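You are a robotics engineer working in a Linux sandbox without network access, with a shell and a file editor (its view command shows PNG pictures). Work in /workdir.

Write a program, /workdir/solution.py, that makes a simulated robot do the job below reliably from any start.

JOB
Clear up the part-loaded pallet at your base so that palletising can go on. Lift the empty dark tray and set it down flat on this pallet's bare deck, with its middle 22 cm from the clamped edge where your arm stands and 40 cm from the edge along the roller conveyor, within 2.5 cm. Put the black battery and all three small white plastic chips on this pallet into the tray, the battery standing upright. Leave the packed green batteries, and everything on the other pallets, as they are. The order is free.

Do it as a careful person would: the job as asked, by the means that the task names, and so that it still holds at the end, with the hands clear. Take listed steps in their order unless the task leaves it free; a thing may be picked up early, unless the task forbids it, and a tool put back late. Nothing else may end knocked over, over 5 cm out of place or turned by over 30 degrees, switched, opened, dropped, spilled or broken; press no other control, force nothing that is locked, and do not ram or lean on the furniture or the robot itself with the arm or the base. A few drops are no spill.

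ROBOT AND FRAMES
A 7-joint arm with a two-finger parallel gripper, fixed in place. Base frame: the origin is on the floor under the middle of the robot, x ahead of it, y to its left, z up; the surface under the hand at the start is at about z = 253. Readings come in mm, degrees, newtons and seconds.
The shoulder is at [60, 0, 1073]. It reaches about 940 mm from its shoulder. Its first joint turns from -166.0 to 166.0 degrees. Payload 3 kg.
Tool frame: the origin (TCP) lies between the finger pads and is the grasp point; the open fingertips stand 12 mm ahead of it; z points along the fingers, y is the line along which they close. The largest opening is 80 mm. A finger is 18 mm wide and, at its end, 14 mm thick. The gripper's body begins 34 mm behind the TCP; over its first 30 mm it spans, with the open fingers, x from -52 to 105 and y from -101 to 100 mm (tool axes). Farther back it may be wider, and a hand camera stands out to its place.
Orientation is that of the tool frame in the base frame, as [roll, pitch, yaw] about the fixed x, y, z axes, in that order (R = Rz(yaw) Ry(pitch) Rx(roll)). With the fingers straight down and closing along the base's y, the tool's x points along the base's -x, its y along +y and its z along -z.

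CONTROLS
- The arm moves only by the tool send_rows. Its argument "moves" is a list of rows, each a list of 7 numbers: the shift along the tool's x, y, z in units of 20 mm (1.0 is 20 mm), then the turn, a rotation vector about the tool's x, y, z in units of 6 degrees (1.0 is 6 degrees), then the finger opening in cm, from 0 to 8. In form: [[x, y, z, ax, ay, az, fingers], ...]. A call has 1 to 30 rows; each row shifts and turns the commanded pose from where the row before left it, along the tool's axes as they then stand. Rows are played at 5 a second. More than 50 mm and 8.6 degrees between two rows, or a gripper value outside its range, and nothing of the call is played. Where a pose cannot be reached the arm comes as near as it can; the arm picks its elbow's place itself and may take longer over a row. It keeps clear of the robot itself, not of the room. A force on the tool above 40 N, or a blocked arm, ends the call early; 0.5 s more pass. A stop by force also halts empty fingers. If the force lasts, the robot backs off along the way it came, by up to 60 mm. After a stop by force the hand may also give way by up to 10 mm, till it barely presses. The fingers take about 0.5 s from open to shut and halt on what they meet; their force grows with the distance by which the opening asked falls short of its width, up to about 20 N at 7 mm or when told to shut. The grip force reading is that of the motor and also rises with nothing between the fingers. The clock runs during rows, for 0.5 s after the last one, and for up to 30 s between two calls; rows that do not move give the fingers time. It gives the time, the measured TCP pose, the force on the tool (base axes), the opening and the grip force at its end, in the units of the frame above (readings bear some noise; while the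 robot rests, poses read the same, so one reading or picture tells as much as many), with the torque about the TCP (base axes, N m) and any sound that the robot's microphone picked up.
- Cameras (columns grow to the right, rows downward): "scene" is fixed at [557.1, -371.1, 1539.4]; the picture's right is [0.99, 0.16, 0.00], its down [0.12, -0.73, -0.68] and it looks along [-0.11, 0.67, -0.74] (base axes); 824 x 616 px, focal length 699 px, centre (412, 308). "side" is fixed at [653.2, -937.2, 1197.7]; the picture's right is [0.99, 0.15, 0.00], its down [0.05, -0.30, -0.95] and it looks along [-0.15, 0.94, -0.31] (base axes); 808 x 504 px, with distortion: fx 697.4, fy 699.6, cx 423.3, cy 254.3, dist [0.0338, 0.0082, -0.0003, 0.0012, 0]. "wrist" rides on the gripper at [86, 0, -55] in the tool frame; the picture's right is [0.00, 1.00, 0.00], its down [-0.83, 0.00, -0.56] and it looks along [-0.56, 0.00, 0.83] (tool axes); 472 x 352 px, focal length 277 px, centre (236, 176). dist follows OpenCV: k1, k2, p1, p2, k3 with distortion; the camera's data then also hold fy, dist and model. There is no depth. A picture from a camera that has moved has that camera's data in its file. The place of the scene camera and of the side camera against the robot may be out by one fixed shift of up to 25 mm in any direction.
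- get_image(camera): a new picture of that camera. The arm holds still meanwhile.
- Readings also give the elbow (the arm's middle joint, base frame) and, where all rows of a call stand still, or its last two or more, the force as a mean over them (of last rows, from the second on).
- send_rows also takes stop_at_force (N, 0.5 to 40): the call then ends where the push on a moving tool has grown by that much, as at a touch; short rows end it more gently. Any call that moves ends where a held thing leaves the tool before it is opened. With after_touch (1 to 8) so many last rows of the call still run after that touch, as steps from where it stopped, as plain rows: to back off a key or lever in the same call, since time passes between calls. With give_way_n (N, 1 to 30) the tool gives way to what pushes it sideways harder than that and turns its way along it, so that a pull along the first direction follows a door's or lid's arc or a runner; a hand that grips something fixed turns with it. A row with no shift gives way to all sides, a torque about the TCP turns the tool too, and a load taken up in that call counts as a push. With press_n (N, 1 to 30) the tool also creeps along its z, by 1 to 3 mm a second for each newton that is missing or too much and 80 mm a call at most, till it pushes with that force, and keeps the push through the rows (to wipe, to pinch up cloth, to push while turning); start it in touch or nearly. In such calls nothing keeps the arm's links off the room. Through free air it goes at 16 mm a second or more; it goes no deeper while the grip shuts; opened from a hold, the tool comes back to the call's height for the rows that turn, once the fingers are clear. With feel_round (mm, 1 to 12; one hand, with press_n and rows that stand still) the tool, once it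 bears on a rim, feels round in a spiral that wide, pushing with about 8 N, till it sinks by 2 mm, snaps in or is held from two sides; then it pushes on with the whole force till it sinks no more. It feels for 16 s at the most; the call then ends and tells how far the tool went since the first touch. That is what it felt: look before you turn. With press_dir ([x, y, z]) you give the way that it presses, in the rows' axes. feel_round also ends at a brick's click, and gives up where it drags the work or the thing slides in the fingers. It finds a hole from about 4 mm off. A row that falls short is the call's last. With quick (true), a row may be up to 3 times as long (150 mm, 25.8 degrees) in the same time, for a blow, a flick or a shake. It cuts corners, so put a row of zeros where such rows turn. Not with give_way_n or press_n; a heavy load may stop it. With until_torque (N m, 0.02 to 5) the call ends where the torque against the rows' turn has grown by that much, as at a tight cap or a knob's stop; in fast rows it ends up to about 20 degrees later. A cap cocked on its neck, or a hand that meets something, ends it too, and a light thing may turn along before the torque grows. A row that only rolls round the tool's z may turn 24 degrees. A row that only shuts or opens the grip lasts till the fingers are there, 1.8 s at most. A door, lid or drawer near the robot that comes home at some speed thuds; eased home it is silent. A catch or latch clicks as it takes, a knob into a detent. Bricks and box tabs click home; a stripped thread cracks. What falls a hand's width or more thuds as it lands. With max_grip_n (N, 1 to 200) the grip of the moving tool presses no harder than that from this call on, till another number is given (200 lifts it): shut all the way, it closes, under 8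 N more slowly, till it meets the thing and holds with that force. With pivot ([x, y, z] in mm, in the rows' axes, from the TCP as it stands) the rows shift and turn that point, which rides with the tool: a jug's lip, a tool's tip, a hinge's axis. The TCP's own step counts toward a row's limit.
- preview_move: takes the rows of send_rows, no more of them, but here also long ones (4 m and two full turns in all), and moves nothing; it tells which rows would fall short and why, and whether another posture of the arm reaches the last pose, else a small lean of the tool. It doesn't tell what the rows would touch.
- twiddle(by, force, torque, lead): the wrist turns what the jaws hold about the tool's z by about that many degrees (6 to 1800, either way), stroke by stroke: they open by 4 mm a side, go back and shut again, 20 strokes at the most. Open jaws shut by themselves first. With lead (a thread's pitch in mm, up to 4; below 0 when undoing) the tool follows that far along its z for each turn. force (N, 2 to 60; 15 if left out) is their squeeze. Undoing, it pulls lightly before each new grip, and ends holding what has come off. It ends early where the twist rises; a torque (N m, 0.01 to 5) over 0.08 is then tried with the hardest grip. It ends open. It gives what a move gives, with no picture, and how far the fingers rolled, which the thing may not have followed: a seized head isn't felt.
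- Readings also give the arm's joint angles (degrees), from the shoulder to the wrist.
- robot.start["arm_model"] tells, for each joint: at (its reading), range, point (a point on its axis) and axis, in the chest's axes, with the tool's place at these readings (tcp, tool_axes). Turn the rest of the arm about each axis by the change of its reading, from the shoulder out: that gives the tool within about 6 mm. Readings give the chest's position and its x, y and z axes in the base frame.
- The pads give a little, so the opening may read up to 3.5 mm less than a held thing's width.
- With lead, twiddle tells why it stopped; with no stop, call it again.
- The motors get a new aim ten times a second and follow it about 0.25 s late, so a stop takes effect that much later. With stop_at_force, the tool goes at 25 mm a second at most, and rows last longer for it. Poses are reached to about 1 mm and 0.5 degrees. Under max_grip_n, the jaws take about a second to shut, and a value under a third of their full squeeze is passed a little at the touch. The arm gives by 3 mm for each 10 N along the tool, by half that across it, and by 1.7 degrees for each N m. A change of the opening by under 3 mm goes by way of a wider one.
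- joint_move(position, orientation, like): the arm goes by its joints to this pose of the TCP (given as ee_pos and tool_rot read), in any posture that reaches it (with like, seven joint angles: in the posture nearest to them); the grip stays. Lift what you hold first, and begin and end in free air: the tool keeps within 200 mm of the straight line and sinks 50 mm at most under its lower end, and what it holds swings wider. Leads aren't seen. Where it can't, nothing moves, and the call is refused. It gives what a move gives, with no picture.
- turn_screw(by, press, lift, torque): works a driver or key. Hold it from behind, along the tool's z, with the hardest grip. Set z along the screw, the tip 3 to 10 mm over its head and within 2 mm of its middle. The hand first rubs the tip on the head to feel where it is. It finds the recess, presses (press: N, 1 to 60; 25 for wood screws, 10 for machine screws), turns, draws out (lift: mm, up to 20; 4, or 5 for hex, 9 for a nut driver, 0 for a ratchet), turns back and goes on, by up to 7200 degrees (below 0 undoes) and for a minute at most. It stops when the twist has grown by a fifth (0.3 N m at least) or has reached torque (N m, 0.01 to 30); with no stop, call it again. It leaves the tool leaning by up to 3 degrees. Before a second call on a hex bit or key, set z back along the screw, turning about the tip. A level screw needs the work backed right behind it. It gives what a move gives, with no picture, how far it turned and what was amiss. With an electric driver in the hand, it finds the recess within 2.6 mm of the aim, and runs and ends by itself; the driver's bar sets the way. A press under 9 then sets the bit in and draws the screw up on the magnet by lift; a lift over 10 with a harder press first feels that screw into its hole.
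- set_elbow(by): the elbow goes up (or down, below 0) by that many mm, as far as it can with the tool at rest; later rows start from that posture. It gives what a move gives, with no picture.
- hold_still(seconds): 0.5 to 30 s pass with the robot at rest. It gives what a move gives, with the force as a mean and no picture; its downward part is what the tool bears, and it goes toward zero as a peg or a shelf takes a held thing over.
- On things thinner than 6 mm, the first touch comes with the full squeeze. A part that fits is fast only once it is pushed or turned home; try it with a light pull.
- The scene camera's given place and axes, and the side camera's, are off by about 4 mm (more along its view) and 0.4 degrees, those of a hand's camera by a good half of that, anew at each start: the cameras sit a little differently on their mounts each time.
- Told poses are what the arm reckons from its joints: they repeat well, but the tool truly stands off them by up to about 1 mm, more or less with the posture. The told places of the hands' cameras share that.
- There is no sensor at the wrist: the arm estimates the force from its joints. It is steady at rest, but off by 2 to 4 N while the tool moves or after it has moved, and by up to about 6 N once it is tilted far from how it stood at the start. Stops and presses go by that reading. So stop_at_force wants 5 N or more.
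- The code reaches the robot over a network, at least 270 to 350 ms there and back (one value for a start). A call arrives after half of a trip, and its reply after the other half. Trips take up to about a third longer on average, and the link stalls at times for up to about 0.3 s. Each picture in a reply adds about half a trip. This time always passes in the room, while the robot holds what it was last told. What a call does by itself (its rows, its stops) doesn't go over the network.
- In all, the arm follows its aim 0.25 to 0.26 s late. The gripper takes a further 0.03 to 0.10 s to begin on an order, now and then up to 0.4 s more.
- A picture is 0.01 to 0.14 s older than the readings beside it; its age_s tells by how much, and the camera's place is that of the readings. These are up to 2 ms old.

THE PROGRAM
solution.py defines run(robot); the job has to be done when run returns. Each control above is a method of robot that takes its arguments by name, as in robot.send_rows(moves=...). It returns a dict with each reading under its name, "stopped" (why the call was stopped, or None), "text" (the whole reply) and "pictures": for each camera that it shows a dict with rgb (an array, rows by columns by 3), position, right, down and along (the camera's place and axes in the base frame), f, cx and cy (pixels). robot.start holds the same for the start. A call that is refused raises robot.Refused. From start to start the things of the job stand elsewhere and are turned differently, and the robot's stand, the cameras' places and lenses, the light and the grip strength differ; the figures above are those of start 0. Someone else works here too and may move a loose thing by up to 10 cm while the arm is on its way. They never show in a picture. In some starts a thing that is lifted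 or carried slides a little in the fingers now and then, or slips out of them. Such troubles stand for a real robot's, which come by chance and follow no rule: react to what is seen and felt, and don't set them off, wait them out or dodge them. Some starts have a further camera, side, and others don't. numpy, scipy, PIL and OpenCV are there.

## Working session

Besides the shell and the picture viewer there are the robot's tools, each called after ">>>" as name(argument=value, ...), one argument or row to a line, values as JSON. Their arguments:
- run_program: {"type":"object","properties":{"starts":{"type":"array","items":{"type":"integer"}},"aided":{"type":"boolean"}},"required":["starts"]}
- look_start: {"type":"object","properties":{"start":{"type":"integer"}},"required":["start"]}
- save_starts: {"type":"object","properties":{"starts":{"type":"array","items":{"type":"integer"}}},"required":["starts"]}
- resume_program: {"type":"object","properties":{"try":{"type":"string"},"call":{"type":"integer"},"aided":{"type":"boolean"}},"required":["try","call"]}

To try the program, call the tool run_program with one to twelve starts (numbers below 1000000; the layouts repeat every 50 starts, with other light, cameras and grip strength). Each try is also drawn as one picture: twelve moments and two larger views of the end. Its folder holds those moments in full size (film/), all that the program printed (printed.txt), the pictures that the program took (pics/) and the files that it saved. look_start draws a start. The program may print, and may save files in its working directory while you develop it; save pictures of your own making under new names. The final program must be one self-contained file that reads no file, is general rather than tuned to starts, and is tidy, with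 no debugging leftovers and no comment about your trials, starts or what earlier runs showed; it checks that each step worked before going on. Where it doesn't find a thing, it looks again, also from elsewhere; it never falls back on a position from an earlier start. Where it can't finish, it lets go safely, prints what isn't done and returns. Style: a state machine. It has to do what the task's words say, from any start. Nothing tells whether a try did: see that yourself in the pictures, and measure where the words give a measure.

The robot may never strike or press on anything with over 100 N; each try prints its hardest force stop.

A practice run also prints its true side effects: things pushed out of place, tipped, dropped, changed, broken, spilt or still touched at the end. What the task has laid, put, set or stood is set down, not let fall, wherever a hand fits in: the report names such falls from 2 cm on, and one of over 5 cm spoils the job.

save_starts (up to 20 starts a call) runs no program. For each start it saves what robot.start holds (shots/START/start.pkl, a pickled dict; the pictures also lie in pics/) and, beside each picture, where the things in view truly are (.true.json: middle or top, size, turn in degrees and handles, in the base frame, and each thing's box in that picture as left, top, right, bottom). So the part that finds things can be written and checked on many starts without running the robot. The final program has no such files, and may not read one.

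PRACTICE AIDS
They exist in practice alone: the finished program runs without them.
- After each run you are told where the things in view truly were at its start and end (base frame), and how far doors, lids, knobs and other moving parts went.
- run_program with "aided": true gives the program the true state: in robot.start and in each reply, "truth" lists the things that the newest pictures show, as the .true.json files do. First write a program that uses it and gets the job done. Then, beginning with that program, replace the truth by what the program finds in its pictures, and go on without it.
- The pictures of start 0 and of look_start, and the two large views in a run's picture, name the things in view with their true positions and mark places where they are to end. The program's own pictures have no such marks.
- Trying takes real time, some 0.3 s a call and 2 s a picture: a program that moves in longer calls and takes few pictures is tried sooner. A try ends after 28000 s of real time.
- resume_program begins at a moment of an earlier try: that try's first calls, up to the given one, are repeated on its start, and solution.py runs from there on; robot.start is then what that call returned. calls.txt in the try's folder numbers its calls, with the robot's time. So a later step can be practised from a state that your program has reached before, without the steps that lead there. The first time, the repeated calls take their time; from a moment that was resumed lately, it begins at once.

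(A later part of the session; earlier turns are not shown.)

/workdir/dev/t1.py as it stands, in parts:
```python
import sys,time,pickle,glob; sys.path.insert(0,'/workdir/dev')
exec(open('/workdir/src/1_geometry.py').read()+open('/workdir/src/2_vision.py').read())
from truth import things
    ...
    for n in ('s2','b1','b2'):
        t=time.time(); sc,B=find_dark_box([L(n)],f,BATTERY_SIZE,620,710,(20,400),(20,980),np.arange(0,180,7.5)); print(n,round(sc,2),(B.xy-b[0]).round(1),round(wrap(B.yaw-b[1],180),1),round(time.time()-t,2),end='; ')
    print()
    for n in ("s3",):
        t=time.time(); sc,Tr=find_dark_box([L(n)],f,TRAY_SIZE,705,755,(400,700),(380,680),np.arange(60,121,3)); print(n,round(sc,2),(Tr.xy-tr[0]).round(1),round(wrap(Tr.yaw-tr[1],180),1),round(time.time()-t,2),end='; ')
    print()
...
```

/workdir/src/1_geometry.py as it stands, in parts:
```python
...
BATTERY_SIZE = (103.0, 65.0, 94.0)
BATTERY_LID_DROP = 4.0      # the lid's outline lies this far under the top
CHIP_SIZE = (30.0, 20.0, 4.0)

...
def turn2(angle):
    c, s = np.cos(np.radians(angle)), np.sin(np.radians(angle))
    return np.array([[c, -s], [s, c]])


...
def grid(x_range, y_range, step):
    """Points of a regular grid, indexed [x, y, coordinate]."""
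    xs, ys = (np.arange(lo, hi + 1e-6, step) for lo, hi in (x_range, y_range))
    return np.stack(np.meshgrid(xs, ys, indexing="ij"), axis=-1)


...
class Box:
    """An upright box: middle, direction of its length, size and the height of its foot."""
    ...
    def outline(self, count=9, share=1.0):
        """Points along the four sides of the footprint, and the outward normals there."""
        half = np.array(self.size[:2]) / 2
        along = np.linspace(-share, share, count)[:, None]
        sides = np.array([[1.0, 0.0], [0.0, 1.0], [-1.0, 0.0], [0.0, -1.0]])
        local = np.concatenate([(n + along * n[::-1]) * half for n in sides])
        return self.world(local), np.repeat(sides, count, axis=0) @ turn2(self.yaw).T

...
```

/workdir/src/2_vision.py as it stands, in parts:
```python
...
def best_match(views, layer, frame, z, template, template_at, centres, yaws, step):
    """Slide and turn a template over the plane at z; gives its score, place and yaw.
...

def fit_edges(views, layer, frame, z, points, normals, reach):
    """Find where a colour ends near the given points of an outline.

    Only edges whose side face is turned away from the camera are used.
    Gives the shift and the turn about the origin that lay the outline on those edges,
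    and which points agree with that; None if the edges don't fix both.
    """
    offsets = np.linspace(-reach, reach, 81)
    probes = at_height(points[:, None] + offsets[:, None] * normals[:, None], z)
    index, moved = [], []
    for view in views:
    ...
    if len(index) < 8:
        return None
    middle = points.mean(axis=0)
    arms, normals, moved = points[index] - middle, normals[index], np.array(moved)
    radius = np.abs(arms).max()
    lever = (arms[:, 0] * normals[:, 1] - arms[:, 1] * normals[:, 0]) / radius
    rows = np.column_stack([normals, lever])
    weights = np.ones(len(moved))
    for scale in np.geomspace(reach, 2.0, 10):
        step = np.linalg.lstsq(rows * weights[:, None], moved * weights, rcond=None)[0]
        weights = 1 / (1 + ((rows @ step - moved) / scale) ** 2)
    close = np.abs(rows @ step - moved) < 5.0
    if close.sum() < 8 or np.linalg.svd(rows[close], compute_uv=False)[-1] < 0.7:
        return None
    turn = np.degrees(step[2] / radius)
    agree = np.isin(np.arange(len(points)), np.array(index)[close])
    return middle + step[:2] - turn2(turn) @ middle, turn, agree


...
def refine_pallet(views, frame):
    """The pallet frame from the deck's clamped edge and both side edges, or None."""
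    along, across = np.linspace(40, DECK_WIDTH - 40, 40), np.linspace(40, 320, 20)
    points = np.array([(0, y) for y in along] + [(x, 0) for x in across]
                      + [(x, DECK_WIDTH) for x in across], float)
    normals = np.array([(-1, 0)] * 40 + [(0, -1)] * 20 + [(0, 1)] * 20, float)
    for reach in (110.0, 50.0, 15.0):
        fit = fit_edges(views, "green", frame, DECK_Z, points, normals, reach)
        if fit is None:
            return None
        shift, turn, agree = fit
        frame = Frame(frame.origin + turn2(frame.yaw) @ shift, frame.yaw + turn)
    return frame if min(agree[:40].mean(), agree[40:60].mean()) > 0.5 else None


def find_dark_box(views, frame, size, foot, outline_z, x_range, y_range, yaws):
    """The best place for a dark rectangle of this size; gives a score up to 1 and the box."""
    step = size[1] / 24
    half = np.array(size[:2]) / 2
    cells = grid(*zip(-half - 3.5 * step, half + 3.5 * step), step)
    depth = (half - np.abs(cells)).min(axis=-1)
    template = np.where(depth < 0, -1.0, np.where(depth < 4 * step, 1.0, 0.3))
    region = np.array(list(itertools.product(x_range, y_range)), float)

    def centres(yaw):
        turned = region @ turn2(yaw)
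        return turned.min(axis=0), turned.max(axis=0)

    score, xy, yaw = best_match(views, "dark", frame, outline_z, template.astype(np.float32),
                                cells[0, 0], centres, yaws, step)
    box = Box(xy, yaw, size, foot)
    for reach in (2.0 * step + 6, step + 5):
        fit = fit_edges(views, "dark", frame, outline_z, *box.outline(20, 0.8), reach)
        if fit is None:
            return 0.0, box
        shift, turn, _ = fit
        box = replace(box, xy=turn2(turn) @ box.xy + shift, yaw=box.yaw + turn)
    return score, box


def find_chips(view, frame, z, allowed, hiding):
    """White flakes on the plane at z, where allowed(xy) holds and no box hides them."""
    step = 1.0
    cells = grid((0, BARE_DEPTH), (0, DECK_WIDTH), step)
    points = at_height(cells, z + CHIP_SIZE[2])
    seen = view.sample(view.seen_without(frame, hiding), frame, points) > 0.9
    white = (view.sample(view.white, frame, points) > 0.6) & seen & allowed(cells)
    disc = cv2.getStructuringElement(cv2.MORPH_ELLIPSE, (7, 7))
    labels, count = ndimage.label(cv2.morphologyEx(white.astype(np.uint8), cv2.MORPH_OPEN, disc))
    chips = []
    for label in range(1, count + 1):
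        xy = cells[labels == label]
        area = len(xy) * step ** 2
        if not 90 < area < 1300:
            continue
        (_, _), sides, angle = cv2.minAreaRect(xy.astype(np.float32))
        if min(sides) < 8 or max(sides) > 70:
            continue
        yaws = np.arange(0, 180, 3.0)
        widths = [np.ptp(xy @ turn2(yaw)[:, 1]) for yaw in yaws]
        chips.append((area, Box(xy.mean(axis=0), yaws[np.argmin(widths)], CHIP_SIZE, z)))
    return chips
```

View /workdir/pics/a.png

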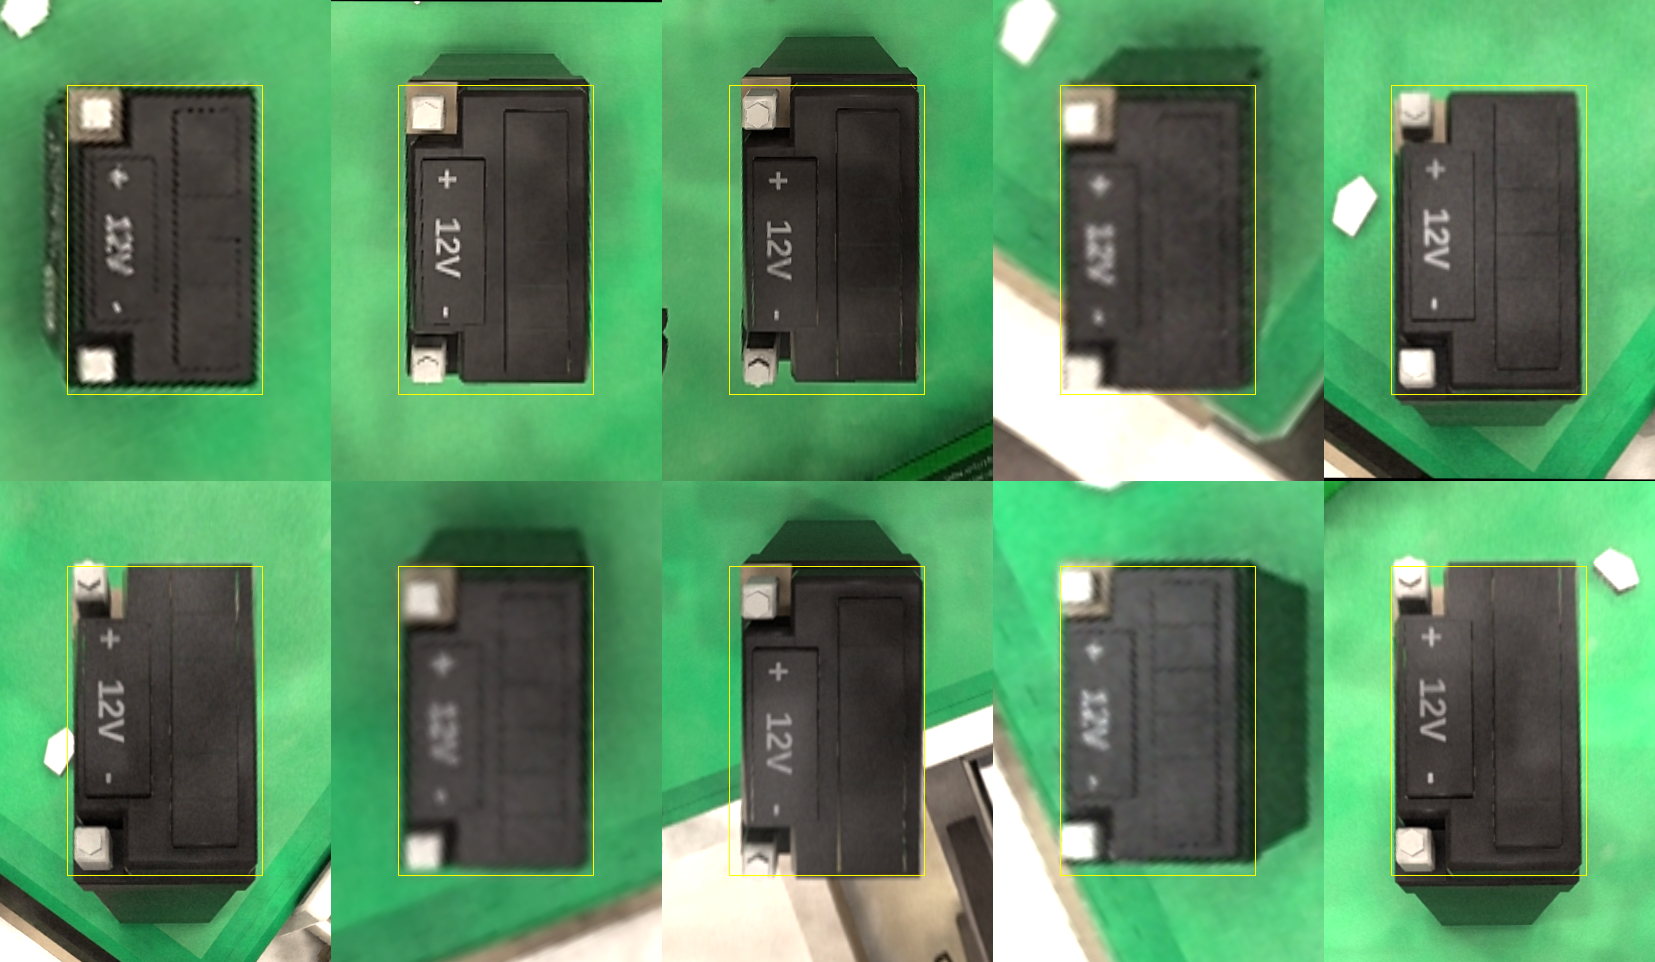

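```bash
cd /workdir; python3 - <<'E'
s=open('src/1_geometry.py').read()
s=s.replace("BATTERY_LID_DROP = 4.0      # the lid's outline lies this far under the top\n","BATTERY_LID = (97.0, 59.0, 92.0)   # the outline of its top as seen from above\n")
open('src/1_geometry.py','w').write(s)
s=open('src/2_vision.py').read()
s=s.replace("def fit_edges(views, layer, frame, z, points, normals, reach):","def fit_edges(views, layer, frame, z, points, normals, reach, tolerance):")
s=s.replace("np.geomspace(reach, 2.0, 10)","np.geomspace(reach, tolerance, 10)").replace("moved) < 5.0","moved) < tolerance")
s=s.replace("points, normals, reach)\n        if fit is None:\n            return None","points, normals, reach, 12.0)\n        if fit is None:\n            return None")
s=s.replace("(110.0, 50.0, 15.0)","(110.0, 50.0, 20.0)")
a=s.index("def find_dark_box"); b=s.index("def find_chips")
s=s[:a]+'''def find_dark_box(views, frame, size, foot, x_range, y_range, yaws):
    """The best place for a box with a dark top; gives a score up to 1 and the box."""
    step = size[1] / 22
    half = np.array(size[:2]) / 2
    cells = grid(*zip(-half - 3.5 * step, half + 3.5 * step), step)
    depth = (half - np.abs(cells)).min(axis=-1)
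    template = np.where(depth < 0, -1.0, np.where(depth < 4 * step, 1.0, 0.3))
    region = np.array(list(itertools.product(x_range, y_range)), float)

    def centres(yaw):
        turned = region @ turn2(yaw)
        return turned.min(axis=0), turned.max(axis=0)

    score, xy, yaw = best_match(views, "dark", frame, foot + size[2],
                                template.astype(np.float32), cells[0, 0], centres, yaws, step)
    box = Box(xy, yaw, size, foot)
    for reach in (2.0 * step + 6, step + 6):
        fit = fit_edges(views, "dark", frame, box.top, *box.outline(20, 0.8), reach, 2 + step / 2)
        if fit is None:
            return 0.0, box
        shift, turn, _ = fit
        box = replace(box, xy=turn2(turn) @ box.xy + shift, yaw=box.yaw + turn)
    return score, box


'''+s[b:]
open('src/2_vision.py','w').write(s)
E
sed -i 's/BATTERY_SIZE,620,710,/BATTERY_LID,620,/; s/TRAY_SIZE,705,755,/TRAY_SIZE,705,/' dev/t1.py; python3 dev/t1.py
```

```text
== 1 [216.8 403.2] 0.05
s2 0.79 [-1.9 -0.6] -0.1 0.47; b1 0.82 [-3.1  2.1] 0.1 0.46; b2 0.83 [-4.2  3.3] 0.5 0.45; 
s3 0.75 [-0.3  0.3] 0.1 0.04; 
s1 293.0 [0.4 1.2] -10; s2 356.0 [0.  0.5] -5; s2 344.0 [-1.1  0.7] 5; c1 312.0 [-0.9  1.4] -10; c1 561.0 [  47.1 -249.8] 29; 
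== 2 [217.3 401.1] 0.12
s2 0.83 [-0.4  1.3] -1.8 0.39; b1 0.83 [-0.6  1.8] 0.2 0.38; b2 0.8 [-0.1  0.4] 0.5 0.37; 
s3 0.77 [1.9 0.2] -0.3 0.05; 
s1 341.0 [2.8 1.3] -8; s1 382.0 [2.5 2.7] 4; s2 341.0 [-0.1  1.1] 1; s2 377.0 [-0.3  1.9] 4; s2 376.0 [-0.1  2.2] -3; c1 341.0 [1.6 0.4] -8; 
== 3 [216.4 404. ] 0.09
s2 0.84 [-0.6 -1.5] 0.2 0.37; b1 0.83 [-1.2  0.6] 0.3 0.35; b2 0.74 [-1.4  1.2] 0.0 0.39; 
s3 0.76 [ 1.4 -2.3] 0.2 0.04; 
s1 336.0 [ 0. -0.] -9; s1 383.0 [-1.1 -0.4] -10; s2 343.0 [ 2.7 -0.2] 6; s2 385.0 [ 2.  -0.3] -4; s2 390.0 [ 1.4 -0.4] -7; c1 331.0 [-0.3  1. ] -6; c1 386.0 [-1.4  0.8] -7; 
== 4 [214.8 403.3] 0.13
s2 0.88 [ 2.5 -1.2] 0.4 0.35; b1 0.85 [2.2 0.1] 1.0 0.38; b2 0.8 [ 4.9 -1.2] 0.9 0.37; 
s3 0.76 [ 6.  -0.5] 0.0 0.04; 
s1 340.0 [3.4 1.6] 0; s1 388.0 [3.7 1.6] -6; s2 332.0 [ 4.  -1.1] -6; s2 384.0 [ 4.2 -1.1] -6; s2 369.0 [4.3 1.3] -6; c1 340.0 [4.1 0.7] 0; c1 402.0 [4.2 2.6] -6; 
== 7 [216.8 401.2] 0.13
s2 0.86 [0.  2.3] 0.4 0.33; b1 0.84 [-0.1  1.5] 0.7 0.32; b2 0.82 [1.  0.1] 0.8 0.4; 
s3 0.77 [2.9 1. ] 0.0 0.04; 
s1 343.0 [2.2 2.3] -2; s1 415.0 [1.9 4.3] -5; s2 408.0 [0.7 3.2] -6; s2 332.0 [2.4 1.2] -2; s2 405.0 [2.4 2.2] -5; c1 339.0 [1.1 0.4] -8; 
== 9 [217.  403.3] 0.14
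s2 0.78 [-2.1 -0.7] 0.1 0.47; b1 0.83 [ 1.3 -2.6] -0.0 0.47; b2 0.77 [ 1.3 -2.1] -0.0 0.47; 
s3 0.76 [-1.2 -1.5] -0.0 0.04; 
s1 341.0 [ 0.4 -0.7] 5; s2 347.0 [0.5 2.7] 5; s2 389.0 [-0.1 -0. ] 4; s2 406.0 [-0.6  0.3] -6; c1 324.0 [-0.3 -0.9] 5; 
```

```bash
cd /workdir; ls; ls src dev runs; cat src/1_geometry.py
```

```text
dev
pics
runs
shots
solution.py
src
start0
dev:
base.py
e1.py
e2.py
e3.py
e4.py
e5.py
geo.py
hp.py
mont.py
o1.py
o2.py
pm.py
t1.py
t2.py
tri.py
truth.py
vm.py

runs:
003_start0
004_start0
005_start0
006_start1
006_start2
006_start3
006_start4
006_start7
006_start9
007_start0

src:
1_geometry.py
2_vision.py
"""Clear the part-loaded pallet at the robot's base.

The job runs as a state machine (class Job): find the pallet, survey it, move aside
what lies in the tray's place, lift the empty tray over, then load the battery and
the chips into it and check the result.

All planning is done in the pallet frame, in mm and degrees: its origin is the corner
between the clamped edge and the conveyor edge, x runs from the clamped edge into the
pallet, y from the conveyor edge along the clamped one, and z is height over the floor.
"""
import enum
import itertools
from dataclasses import dataclass, replace

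import cv2
import numpy as np
from scipy import ndimage
from scipy.spatial.transform import Rotation

# The task.
GOAL = np.array([220.0, 400.0])
GOAL_TOLERANCE = 25.0
CHIP_COUNT = 3

# The station.
DECK_Z = 620.0
DECK_WIDTH = 1000.0
BARE_DEPTH = 407.0          # from the clamped edge to the packed batteries
PACK_TOP = 705.0
CLAMP_TOP = 655.0

# The things: length, width, height.
TRAY_SIZE = (416.0, 310.0, 50.0)
TRAY_RIM = 11.0             # width of the rim's flange
TRAY_WALL_INSET = 6.5       # from the rim's outer edge to the middle of the wall
TRAY_FLOOR = 3.0
BATTERY_SIZE = (103.0, 65.0, 94.0)
BATTERY_LID = (97.0, 59.0, 92.0)   # the outline of its top as seen from above
CHIP_SIZE = (30.0, 20.0, 4.0)

# The robot.
TIP = 12.0                  # fingertips ahead of the TCP
FULL_OPENING = 80.0
CHIP_OPENING = 44.0
TRAY_OPENING = 50.0
HAND_LENGTH = 210.0         # from the TCP back to the wrist
WRIST_OFFSET = 88.0
WRIST_REACH = (260.0, 700.0)
HEADING_RANGE = (-95.0, 185.0)   # of the hand against the arm's bearing
SHOULDER_AHEAD = 60.0
SHOULDER_OVER_STAND = 333.0
STAND_CENTRE, STAND_SIZE = (-20.0, 40.0), (370.0, 360.0)
CAMERA_AT = np.array([86.0, 0.0, -55.0])
CAMERA_AXES = np.array([[0.0, 1.0, 0.0], [-0.827, 0.0, -0.562], [-0.562, 0.0, 0.827]])
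TRAVEL_Z = 800.0


# --------------------------------------------------------------------------- geometry

def wrap(angle, period=360.0):
    return (angle + period / 2) % period - period / 2


def turn2(angle):
    c, s = np.cos(np.radians(angle)), np.sin(np.radians(angle))
    return np.array([[c, -s], [s, c]])


def turn3(angle):
    return Rotation.from_euler("z", angle, degrees=True).as_matrix()


def at_height(xy, z):
    xy = np.asarray(xy, float)
    return np.concatenate([xy, np.full(xy.shape[:-1] + (1,), z)], axis=-1)


def grid(x_range, y_range, step):
    """Points of a regular grid, indexed [x, y, coordinate]."""
    xs, ys = (np.arange(lo, hi + 1e-6, step) for lo, hi in (x_range, y_range))
    return np.stack(np.meshgrid(xs, ys, indexing="ij"), axis=-1)


def block(x_range, y_range, z_range, step=8.0):
    """Points on the surface of an axis-parallel block."""
    axes = [np.linspace(lo, hi, int(np.ceil((hi - lo) / step)) + 1)
            for lo, hi in (x_range, y_range, z_range)]
    points = np.stack(np.meshgrid(*axes, indexing="ij"), axis=-1).reshape(-1, 3)
    outer = (points == points.min(axis=0)) | (points == points.max(axis=0))
    return points[outer.any(axis=1)]


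@dataclass(eq=False)
class Box:
    """An upright box: middle, direction of its length, size and the height of its foot."""
    xy: np.ndarray
    yaw: float
    size: tuple
    foot: float = DECK_Z

    @property
    def top(self):
        return self.foot + self.size[2]

    def world(self, local):
        return self.xy + np.asarray(local, float) @ turn2(self.yaw).T

    def gap(self, xy):
        """How far points lie outside the footprint; below zero inside it."""
        local = (np.asarray(xy, float) - self.xy) @ turn2(self.yaw)
        return (np.abs(local) - np.array(self.size[:2]) / 2).max(axis=-1)

    def outline(self, count=9, share=1.0):
        """Points along the four sides of the footprint, and the outward normals there."""
        half = np.array(self.size[:2]) / 2
        along = np.linspace(-share, share, count)[:, None]
        sides = np.array([[1.0, 0.0], [0.0, 1.0], [-1.0, 0.0], [0.0, -1.0]])
        local = np.concatenate([(n + along * n[::-1]) * half for n in sides])
        return self.world(local), np.repeat(sides, count, axis=0) @ turn2(self.yaw).T

    def gap_to(self, other):
        return min(self.gap(other.outline()[0]).min(), other.gap(self.outline()[0]).min())

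    def corners(self, grow=0.0):
        half = np.array(self.size[:2]) / 2 + grow
        xy = self.world(half * [[1, 1], [1, -1], [-1, -1], [-1, 1]])
        return np.concatenate([at_height(xy, self.foot), at_height(xy, self.top)])


def span(x_range, y_range, top):
    """The box over the given ranges that reaches up to the given height."""
    low, high = np.array([x_range, y_range], float).T
    return Box((low + high) / 2, 0.0, (*(high - low), 0.0), top)


@dataclass(eq=False)
class Pose:
    """The TCP, the direction the hand's camera faces, and the fingers' lean that way."""
    xyz: np.ndarray
    heading: float
    lean: float = 0.0

    def __post_init__(self):
        self.xyz = np.array(self.xyz, float)

    @property
    def axes(self):
        lean = Rotation.from_euler("y", -self.lean, degrees=True).as_matrix()
        return turn3(self.heading) @ lean @ np.diag([-1.0, 1.0, -1.0])

    @property
    def vector(self):
        return np.array([*self.xyz, self.heading, self.lean])

    @staticmethod
    def of(vector):
        return Pose(vector[:3], vector[3], vector[4])

    def raised(self, height):
        return replace(self, xyz=self.xyz + [0.0, 0.0, height])

    def at_z(self, z):
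        return self.raised(z - self.xyz[2])

    def place(self, tool_points):
        return self.xyz + tool_points @ self.axes.T


@dataclass
class Frame:
    """Where the pallet frame lies in the base frame."""
    origin: np.ndarray
    yaw: float

    def from_base(self, point):
        return (np.asarray(point, float) - [*self.origin, 0.0]) @ turn3(self.yaw)


def finger_blocks(opening):
    """Ranges in the tool frame of each finger's tip and shaft."""
    half = opening / 2
    for side in (-1, 1):
        yield (-9, 9), sorted([side * half, side * (half + 14)]), (-8, TIP)
        yield (-11, 11), sorted([side * half, side * (half + 27)]), (-34, -8)


HAND_BODY = np.concatenate([
    block((-22, 22), (-101, 101), (-50, -34)),
    block((-28, 28), (-101, 101), (-80, -50)),
    block((-32, 32), (-101, 104), (-140, -80), 16),
    block((-54, -30), (-14, 14), (-90, -50)),
    block((75, 110), (-16, 16), (-90, -50)),
    block((30, 80), (-6, 6), (-108, -70)),
    block((-46, 46), (-46, 46), (-250, -108), 24),
])
```

```bash
cd /workdir; cat src/2_vision.py; cat dev/base.py; cat dev/t1.py; cat dev/truth.py
```

```text
# ----------------------------------------------------------------------------- vision

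class View:
    """A picture, split into green, dark and white, with its camera's place."""

    def __init__(self, picture, opening=None):
        """The opening is given for the hand's camera, so that the fingers are left out."""
        self.picture = picture
        self.axes = np.array([picture["right"], picture["down"], picture["along"]], float)
        rgb = cv2.GaussianBlur(np.asarray(picture["rgb"], np.float32), (0, 0), 0.6)
        value = rgb.max(axis=2)
        excess = (rgb[..., 1] - np.maximum(rgb[..., 0], rgb[..., 2])) / (rgb[..., 1] + 12)
        self.green = np.clip((excess - 0.10) / 0.12, 0, 1)
        plainly_green = value[self.green > 0.9]
        level = (np.median(plainly_green) if plainly_green.size > 0.03 * value.size
                 else 2.5 * np.median(value))
        light = np.clip((value / level - 0.70) / 0.2, 0, 1)
        self.dark = (1 - self.green) * (1 - light)
        self.white = (1 - self.green) * light
        self.seen = np.ones(value.shape, np.float32)
        if opening is not None:
            for ranges in finger_blocks(opening):
                corners = np.array(list(itertools.product(*ranges)), float)
                self._fill(self.seen, self._pixels((corners - CAMERA_AT) @ CAMERA_AXES.T))
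            self.seen = cv2.erode(self.seen, np.ones((17, 17), np.uint8))

    @staticmethod
    def _fill(mask, pixels):
        hull = cv2.convexHull(np.clip(pixels, -5000, 5000).round().astype(np.int32))
        cv2.fillConvexPoly(mask, hull, 0)

    def _pixels(self, rays):
        depth = np.maximum(rays[..., 2:], 1e-3)
        centre = np.array([self.picture["cx"], self.picture["cy"]]) - 0.5
        return rays[..., :2] / depth * self.picture["f"] + centre

    def project(self, frame, points):
        eye = frame.from_base(self.picture["position"])
        return self._pixels((points - eye) @ (self.axes @ turn3(frame.yaw)).T)

    def sample(self, layer, frame, points):
        """A layer's values where a 2-D array of points shows; zero outside the picture."""
        pixels = np.clip(self.project(frame, points), -9, 9000).astype(np.float32)
        return cv2.remap(layer, pixels[..., 0], pixels[..., 1], cv2.INTER_LINEAR)

    def seen_without(self, frame, boxes):
        """The part of the picture that neither the fingers nor these boxes cover."""
        seen = self.seen.copy()
        for box in boxes:
            self._fill(seen, self.project(frame, box.corners(grow=3.0)))
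        return seen


def evidence(views, layer, frame, points):
    """Per point +1 where the views show that colour, -1 where not, 0 where none sees it."""
    total = weight = 0.0
    for view in views:
        seen = view.sample(view.seen, frame, points)
        total = total + seen * (2 * view.sample(getattr(view, layer), frame, points) - 1)
        weight = weight + seen
    return (total / np.maximum(weight, 1.0)).astype(np.float32)


def best_match(views, layer, frame, z, template, template_at, centres, yaws, step):
    """Slide and turn a template over the plane at z; gives its score, place and yaw.

    The template's first cell lies at template_at from the place sought, and
    centres tells the ranges of x and y of that place as a function of the yaw.
    """
    best = (-np.inf, None, None)
    extent = (np.array(template.shape) - 1) * step
    for yaw in yaws:
        low, high = centres(yaw)
        cells = grid(*zip(low + template_at, high + template_at + extent), step)
        found = evidence(views, layer, frame, at_height(cells @ turn2(yaw).T, z))
        scores = cv2.matchTemplate(found, template, cv2.TM_CCORR) / np.abs(template).sum()
        index = np.unravel_index(scores.argmax(), scores.shape)
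        if scores[index] > best[0]:
            best = (scores[index], turn2(yaw) @ (low + np.array(index) * step), yaw)
    return best


def fit_edges(views, layer, frame, z, points, normals, reach, tolerance):
    """Find where a colour ends near the given points of an outline.

    Only edges whose side face is turned away from the camera are used.
    Gives the shift and the turn about the origin that lay the outline on those edges,
    and which points agree with that; None if the edges don't fix both.
    """
    offsets = np.linspace(-reach, reach, 81)
    probes = at_height(points[:, None] + offsets[:, None] * normals[:, None], z)
    index, moved = [], []
    for view in views:
        values = view.sample(getattr(view, layer), frame, probes)
        seen = view.sample(view.seen, frame, probes) > 0.9
        running = np.cumsum((values - 0.5) * seen, axis=1)
        edge, peak = running.argmax(axis=1), running.max(axis=1)
        eye = frame.from_base(view.picture["position"])
        hidden_side = ((eye[:2] - points) * normals).sum(axis=1) < 0.05 * (eye[2] - z)
        unbroken = seen[np.arange(len(points)), np.minimum(edge + 1, len(offsets) - 1)]
        sharp = hidden_side & unbroken & (peak > 3) & (peak - running[:, -1] > 3)
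        index += list(np.flatnonzero(sharp))
        moved += list(offsets[edge[sharp]] + reach / 80)
    if len(index) < 8:
        return None
    middle = points.mean(axis=0)
    arms, normals, moved = points[index] - middle, normals[index], np.array(moved)
    radius = np.abs(arms).max()
    lever = (arms[:, 0] * normals[:, 1] - arms[:, 1] * normals[:, 0]) / radius
    rows = np.column_stack([normals, lever])
    weights = np.ones(len(moved))
    for scale in np.geomspace(reach, tolerance, 10):
        step = np.linalg.lstsq(rows * weights[:, None], moved * weights, rcond=None)[0]
        weights = 1 / (1 + ((rows @ step - moved) / scale) ** 2)
    close = np.abs(rows @ step - moved) < tolerance
    if close.sum() < 8 or np.linalg.svd(rows[close], compute_uv=False)[-1] < 0.7:
        return None
    turn = np.degrees(step[2] / radius)
    agree = np.isin(np.arange(len(points)), np.array(index)[close])
    return middle + step[:2] - turn2(turn) @ middle, turn, agree


def rough_pallet(views):
    """The pallet frame to a few cm: a green deck with three edges, the robot at the middle one."""
    step, at = 20.0, np.array([-100.0, -100.0])
    cells = grid((-100, 700), (-100, DECK_WIDTH + 100), step)
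    x, y = cells[..., 0], cells[..., 1]
    deck = (x >= 0) & (y >= 0) & (y <= DECK_WIDTH)
    template = np.where(deck, np.where(x < BARE_DEPTH, 1.0, 0.3), -2.0 * (x < BARE_DEPTH))
    corner_range = np.array([150.0, -1000.0]), np.array([550.0, -100.0])
    _, origin, yaw = best_match(views, "green", Frame(np.zeros(2), 0.0), DECK_Z,
                                template.astype(np.float32), at, lambda _: corner_range,
                                np.arange(-120, 121, 2.5), step)
    return Frame(origin, yaw)


def refine_pallet(views, frame):
    """The pallet frame from the deck's clamped edge and both side edges, or None."""
    along, across = np.linspace(40, DECK_WIDTH - 40, 40), np.linspace(40, 320, 20)
    points = np.array([(0, y) for y in along] + [(x, 0) for x in across]
                      + [(x, DECK_WIDTH) for x in across], float)
    normals = np.array([(-1, 0)] * 40 + [(0, -1)] * 20 + [(0, 1)] * 20, float)
    for reach in (110.0, 50.0, 20.0):
        fit = fit_edges(views, "green", frame, DECK_Z, points, normals, reach, 12.0)
        if fit is None:
            return None
        shift, turn, agree = fit
        frame = Frame(frame.origin + turn2(frame.yaw) @ shift, frame.yaw + turn)
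    return frame if min(agree[:40].mean(), agree[40:60].mean()) > 0.5 else None


def find_dark_box(views, frame, size, foot, x_range, y_range, yaws):
    """The best place for a box with a dark top; gives a score up to 1 and the box."""
    step = size[1] / 22
    half = np.array(size[:2]) / 2
    cells = grid(*zip(-half - 3.5 * step, half + 3.5 * step), step)
    depth = (half - np.abs(cells)).min(axis=-1)
    template = np.where(depth < 0, -1.0, np.where(depth < 4 * step, 1.0, 0.3))
    region = np.array(list(itertools.product(x_range, y_range)), float)

    def centres(yaw):
        turned = region @ turn2(yaw)
        return turned.min(axis=0), turned.max(axis=0)

    score, xy, yaw = best_match(views, "dark", frame, foot + size[2],
                                template.astype(np.float32), cells[0, 0], centres, yaws, step)
    box = Box(xy, yaw, size, foot)
    for reach in (2.0 * step + 6, step + 6):
        fit = fit_edges(views, "dark", frame, box.top, *box.outline(20, 0.8), reach, 2 + step / 2)
        if fit is None:
            return 0.0, box
        shift, turn, _ = fit
        box = replace(box, xy=turn2(turn) @ box.xy + shift, yaw=box.yaw + turn)
    return score, box


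def find_chips(view, frame, z, allowed, hiding):
    """White flakes on the plane at z, where allowed(xy) holds and no box hides them."""
    step = 1.0
    cells = grid((0, BARE_DEPTH), (0, DECK_WIDTH), step)
    points = at_height(cells, z + CHIP_SIZE[2])
    seen = view.sample(view.seen_without(frame, hiding), frame, points) > 0.9
    white = (view.sample(view.white, frame, points) > 0.6) & seen & allowed(cells)
    disc = cv2.getStructuringElement(cv2.MORPH_ELLIPSE, (7, 7))
    labels, count = ndimage.label(cv2.morphologyEx(white.astype(np.uint8), cv2.MORPH_OPEN, disc))
    chips = []
    for label in range(1, count + 1):
        xy = cells[labels == label]
        area = len(xy) * step ** 2
        if not 90 < area < 1300:
            continue
        (_, _), sides, angle = cv2.minAreaRect(xy.astype(np.float32))
        if min(sides) < 8 or max(sides) > 70:
            continue
        yaws = np.arange(0, 180, 3.0)
        widths = [np.ptp(xy @ turn2(yaw)[:, 1]) for yaw in yaws]
        chips.append((area, Box(xy.mean(axis=0), yaws[np.argmin(widths)], CHIP_SIZE, z)))
    return chips
import pickle, time
import numpy as np, cv2
from scipy.spatial.transform import Rotation as Rot

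def rz(a): return Rot.from_euler('z',a,degrees=True).as_matrix()
def ry(a): return Rot.from_euler('y',a,degrees=True).as_matrix()
def rx(a): return Rot.from_euler('x',a,degrees=True).as_matrix()
DOWN=np.diag([-1.,1,-1])
def hand(heading,lean=0.,roll=0.):
    "lean>0: fingers point forward along heading"
    return rz(heading)@rx(roll)@ry(-lean)@DOWN
class Arm:
    def __init__(s,robot):
        s.robot=robot; s.take(robot.start); s.grip=8.0 if s.width>70 else 0.; s.n=0
    def take(s,r):
        s.r=r; s.p=np.array(r['ee_pos'],float); s.R=Rot.from_euler('xyz',r['tool_rot'],degrees=True).as_matrix(); s.width=r['gripper_width']
        return r
    def show(s,tag=''):
        r=s.r
        print(tag,'t',r['clock'],'p',r['ee_pos'],r['tool_rot'],'F',r['force'],'T',r['wrist_torque'],'w',r['gripper_width'],r['finger_force'],'q',r.get('joint angles'),r['stopped'],list(r.get('pictures',{})))
    def go(s,p,R=None,grip=None,step=40,turn=7,hold=0,**kw):
        R=s.R if R is None else R
        if grip is not None: s.grip=grip/10
        p=np.array(p,float); rv=Rot.from_matrix(s.R.T@R).as_rotvec(degrees=True)
        n=max(1,int(np.ceil(max(np.linalg.norm(p-s.p)/step,np.linalg.norm(rv)/turn))))
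        rows=[];Rc=s.R.copy();d=(p-s.p)/n
        for i in range(n):
            rows.append([*(Rc.T@d/20),*(rv/n/6),s.grip]); Rc=Rc@Rot.from_rotvec(rv/n,degrees=True).as_matrix()
        rows+=[[0,0,0,0,0,0,s.grip]]*hold
        rows=[[float(x) for x in r] for r in rows]
        for k in range(0,len(rows),30):
            s.take(s.robot.send_rows(moves=rows[k:k+30],**kw))
            if s.r['stopped']: break
        return s.r
    def pic(s,cam='wrist',name=None):
        r=s.robot.get_image(camera=cam); s.n+=1
        pickle.dump({'pic':r['pictures'][cam],'truth':r.get('truth'),'p':s.p,'R':s.R},open(f'{name or s.n}_{cam}.pkl','wb'))
        return r
class Pal:
    def __init__(s,truth):
        p=[t for t in truth if t['name']=='near left pallet'][0]
        s.yaw=p['yaw']+90; s.R=rz(s.yaw); s.o=np.array([*p['top'][:2],0.])-s.R@[190,496,0]
    def b(s,x,y,z): return s.o+s.R@[x,y,z]
    def l(s,p): return s.R.T@(np.array(p)-s.o)
def tell(a,P,names=('dark tray',),cam='scene'):
    r=a.pic(cam)
    for t in r['truth']:
        if t['name'] in names: print('   TRUE',t['name'],P.l(t['centre']).round(1),'yaw',t['yaw']-P.yaw,'tilt',t['tilt'],t['foot_top_z'],t['size'])
import sys,time,pickle,glob; sys.path.insert(0,'/workdir/dev')
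exec(open('/workdir/src/1_geometry.py').read()+open('/workdir/src/2_vision.py').read())
from truth import things
from base import Pal
for s in range(0):
    d=pickle.load(open(f'/workdir/shots/{s}/start.pkl','rb')); P=Pal(things(s)); t=time.time()
    f=rough_pallet([View(d['pictures']['scene']),View(d['pictures']['wrist'],80)])
    print(s,f.from_base(P.b(0,0,0))[:2].round(),f.from_base(P.b(0,1000,0))[:2].round(),f.yaw-P.yaw,round(time.time()-t,2),end=' | ' if s%2==0 else '\n')
for s in (1,2,3,4,7,9):
    ths=things(s); P=Pal(ths); L=lambda n:View(pickle.load(open(f'/workdir/runs/006_start{s}/{n}_wrist.pkl','rb'))['pic'],45 if n[0]=='c' else 50 if n=='t1' else 80)
    f=refine_pallet([L('s1'),L('s2')],Frame(P.o[:2]+[25,-25],P.yaw+2))
    print('==',s,f.from_base(P.b(220,400,0))[:2].round(1),round(f.yaw-P.yaw,2))
    T=lambda n:[(f.from_base(t['centre'])[:2],t['yaw']-f.yaw) for t in ths if t['name']==n]
    b=T('battery')[0]; tr=T('dark tray')[0]
    for n in ('s2','b1','b2'):
        t=time.time(); sc,B=find_dark_box([L(n)],f,BATTERY_LID,620,(20,400),(20,980),np.arange(0,180,7.5)); print(n,round(sc,2),(B.xy-b[0]).round(1),round(wrap(B.yaw-b[1],180),1),round(time.time()-t,2),end='; ')
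    print()
    for n in ("s3",):
        t=time.time(); sc,Tr=find_dark_box([L(n)],f,TRAY_SIZE,705,(400,700),(380,680),np.arange(60,121,3)); print(n,round(sc,2),(Tr.xy-tr[0]).round(1),round(wrap(Tr.yaw-tr[1],180),1),round(time.time()-t,2),end='; ')
    print()
    for n in ('s1','s2','c1'):
        for a,c in find_chips(L(n),f,620,lambda c:(c[...,0]>2)&(c[...,0]<400)&(c[...,1]>2)&(c[...,1]<998),[B]):
            m=min(T('plastic chip'),key=lambda q:np.linalg.norm(q[0]-c.xy)); print(n,a,(c.xy-m[0]).round(1),round(wrap(c.yaw-m[1],180)),end='; ')
    print()
import json, pickle, numpy as np, glob, os
def things(s):
    out={}
    L=[]
    for f in sorted(glob.glob(f'/workdir/shots/{s}/pics/*.true.json')):
        for th in json.load(open(f))['things']:
            key=(th['name'],tuple(th.get('centre',th.get('top',[]))))
            if key not in out: out[key]=th
    return list(out.values())
def frame(ths):
    p=[t for t in ths if t['name']=='near left pallet'][0]
    a=np.radians(p['yaw']); eu=-np.array([np.cos(a),np.sin(a)]); ev=np.array([-np.sin(a),np.cos(a)])
    o=np.array(p['top'][:2])-496*eu-190*ev
    return o,eu,ev,p['yaw']
if __name__=='__main__':
  for s in range(38):
    ths=things(s); o,eu,ev,yaw=frame(ths)
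    d=pickle.load(open(f'/workdir/shots/{s}/start.pkl','rb'))
    uv=lambda c:(int(round((np.array(c[:2])-o)@eu)),int(round((np.array(c[:2])-o)@ev)))
    r=f'{s:2d} yaw {yaw} base{uv([0,0])} {len(d["pictures"])}cams '
    for t in ths:
        if t['name']=='dark tray': r+=f"T{uv(t['centre'])}{t['yaw']-yaw:.0f} z{t['centre'][2]:.0f} "
        if t['name']=='battery': r+=f"B{uv(t['centre'])}{(t['yaw']-yaw+90)%180-90:.0f} t{t['tilt']} "
        if t['name']=='plastic chip': r+=f"c{uv(t['centre'])} "
    print(r, set(t['name'] for t in ths)-{'dark tray','battery','plastic chip','near left pallet','light green battery'})
```

View /workdir/start0/pics/000_scene.png

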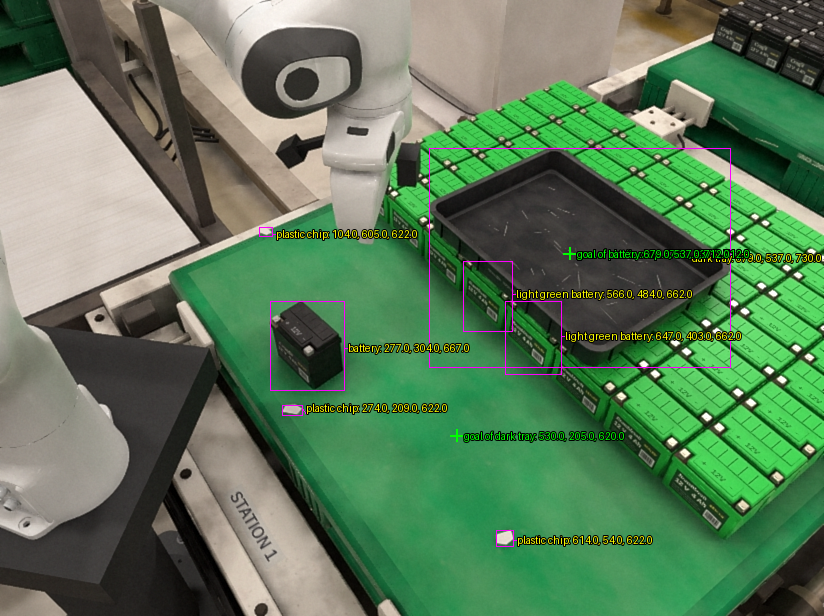

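```bash
cd /workdir; cat dev/e4.py; echo ------; cat dev/e3.py; echo -----; cat runs/006_start4/printed.txt | cut -c1-260 | head -60
```

```text
def run(robot):
    a=Arm(robot); tr=robot.start['truth']
    P=Pal(tr); H=lambda h,l=0,r=0: hand(P.yaw+h,l,r)
    a.go(P.b(170,280,1060),H(0,-24)); a.pic(name='s1')
    a.go(P.b(170,760,1060),H(0,-24)); a.pic(name='s2')
    a.go(P.b(400,530,1020),H(0,-8)); a.show('trayview'); a.pic(name='s3')
    # chip
    c=[t for t in tr if t['name']=='plastic chip' and t['size'][0]==26][0]; p=P.l(c['centre']); h=(c['yaw']-P.yaw+90+20)%180-90-20
    a.go(P.b(p[0],p[1],800),H(h),grip=45); a.go(P.b(p[0],p[1],700),H(h),hold=1); a.pic(name='c1')
    a.go(P.b(p[0],p[1],640),H(h),step=20); a.show('pre')
    a.go(P.b(p[0],p[1],627),H(h),step=2,stop_at_force=6); a.show('touch')
    a.go(a.p+[0,0,.5],grip=0,hold=4); a.show('shut'); print(a.r['text'].split('chest')[0][-200:])
    a.go(a.p+[0,0,15],H(h),step=5,hold=2); a.show('lifted'); a.pic(name='c2'); tell(a,P,('plastic chip',),'wrist')
    a.go(a.p+[0,0,-14],H(h),step=5); a.go(a.p,grip=45,hold=3); a.go(P.b(p[0],p[1],800),H(h),grip=80)
    # battery
    b=[t for t in tr if t['name']=='battery'][0]; p=P.l(b['centre']); h=(b['yaw']-P.yaw+90-20)%180-90+20
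    a.go(P.b(p[0],p[1],830),H(h)); a.pic(name='b1'); a.go(P.b(p[0],p[1],750),H(h)); a.pic(name='b2'); a.show('over')
    a.go(P.b(p[0],p[1],688),H(h),step=5,stop_at_force=10); a.show('down')
    a.go(a.p,grip=0,hold=4); a.show('shut')
    a.go(a.p+[0,0,15],H(h),step=3,hold=3); a.show('lifted'); tell(a,P,('battery',),'wrist')
    a.take(robot.hold_still(seconds=8)); a.show('held'); tell(a,P,('battery',),'wrist')
    a.go(a.p+[0,0,-22],H(h),step=2,stop_at_force=6); a.show('set'); tell(a,P,('battery',),'wrist')
    a.go(a.p,grip=80,hold=3); a.show('open'); a.go(P.b(p[0],p[1],820),H(h))
    # tray
    a.go(P.b(413,530,820),H(-90),grip=50); a.pic(name='t1')
    a.go(P.b(413,530,724),H(-90),step=15,hold=1); a.show('down')
    a.go(a.p,grip=0,hold=4); a.show('shut')
    a.go(P.b(413,530,900),H(-90),step=8,hold=4); a.show('lift'); tell(a,P,cam='wrist')
    a.go(P.b(413,530,950),H(-90),step=8,hold=4); a.show('lift'); tell(a,P,cam='wrist')
    a.go(P.b(300,530,950),H(-90),step=12); a.go(P.b(413,530,950),H(-90),step=12,hold=4); a.show('moved'); tell(a,P,cam='wrist')
    a.go(P.b(413,530,860),H(-90),step=8); a.show('low'); tell(a,P,cam='wrist')
    a.go(P.b(385,530,790),H(-90),step=5); a.show('low'); tell(a,P,cam='wrist')
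    a.go(P.b(380,530,724),H(-90),step=5); a.show('low'); tell(a,P,cam='wrist')
    a.go(a.p,grip=50,hold=3); a.go(a.p+[0,0,100]); tell(a,P,cam='wrist')
------
def run(robot):
    a=Arm(robot); tr=robot.start['truth']
    P=Pal(tr); H=lambda h,l=0,r=0: hand(P.yaw+h,l,r)
    a.go(P.b(413,530,820),H(-90),grip=50); 
    a.go(P.b(413,530,724),H(-90),step=15,hold=3); a.show('down')
    a.go(a.p,grip=0,hold=6); a.show('shut')
    for z in (800,840,870,900,930,960,990,1020,1050):
        a.go(P.b(413,530,z),H(-90),step=5,hold=4); a.show('lift'); tell(a,P,cam='side')
        if z in (870,930,990,1050): a.pic()
    a.take(robot.hold_still(seconds=10)); a.show('hold'); tell(a,P)
-----
```

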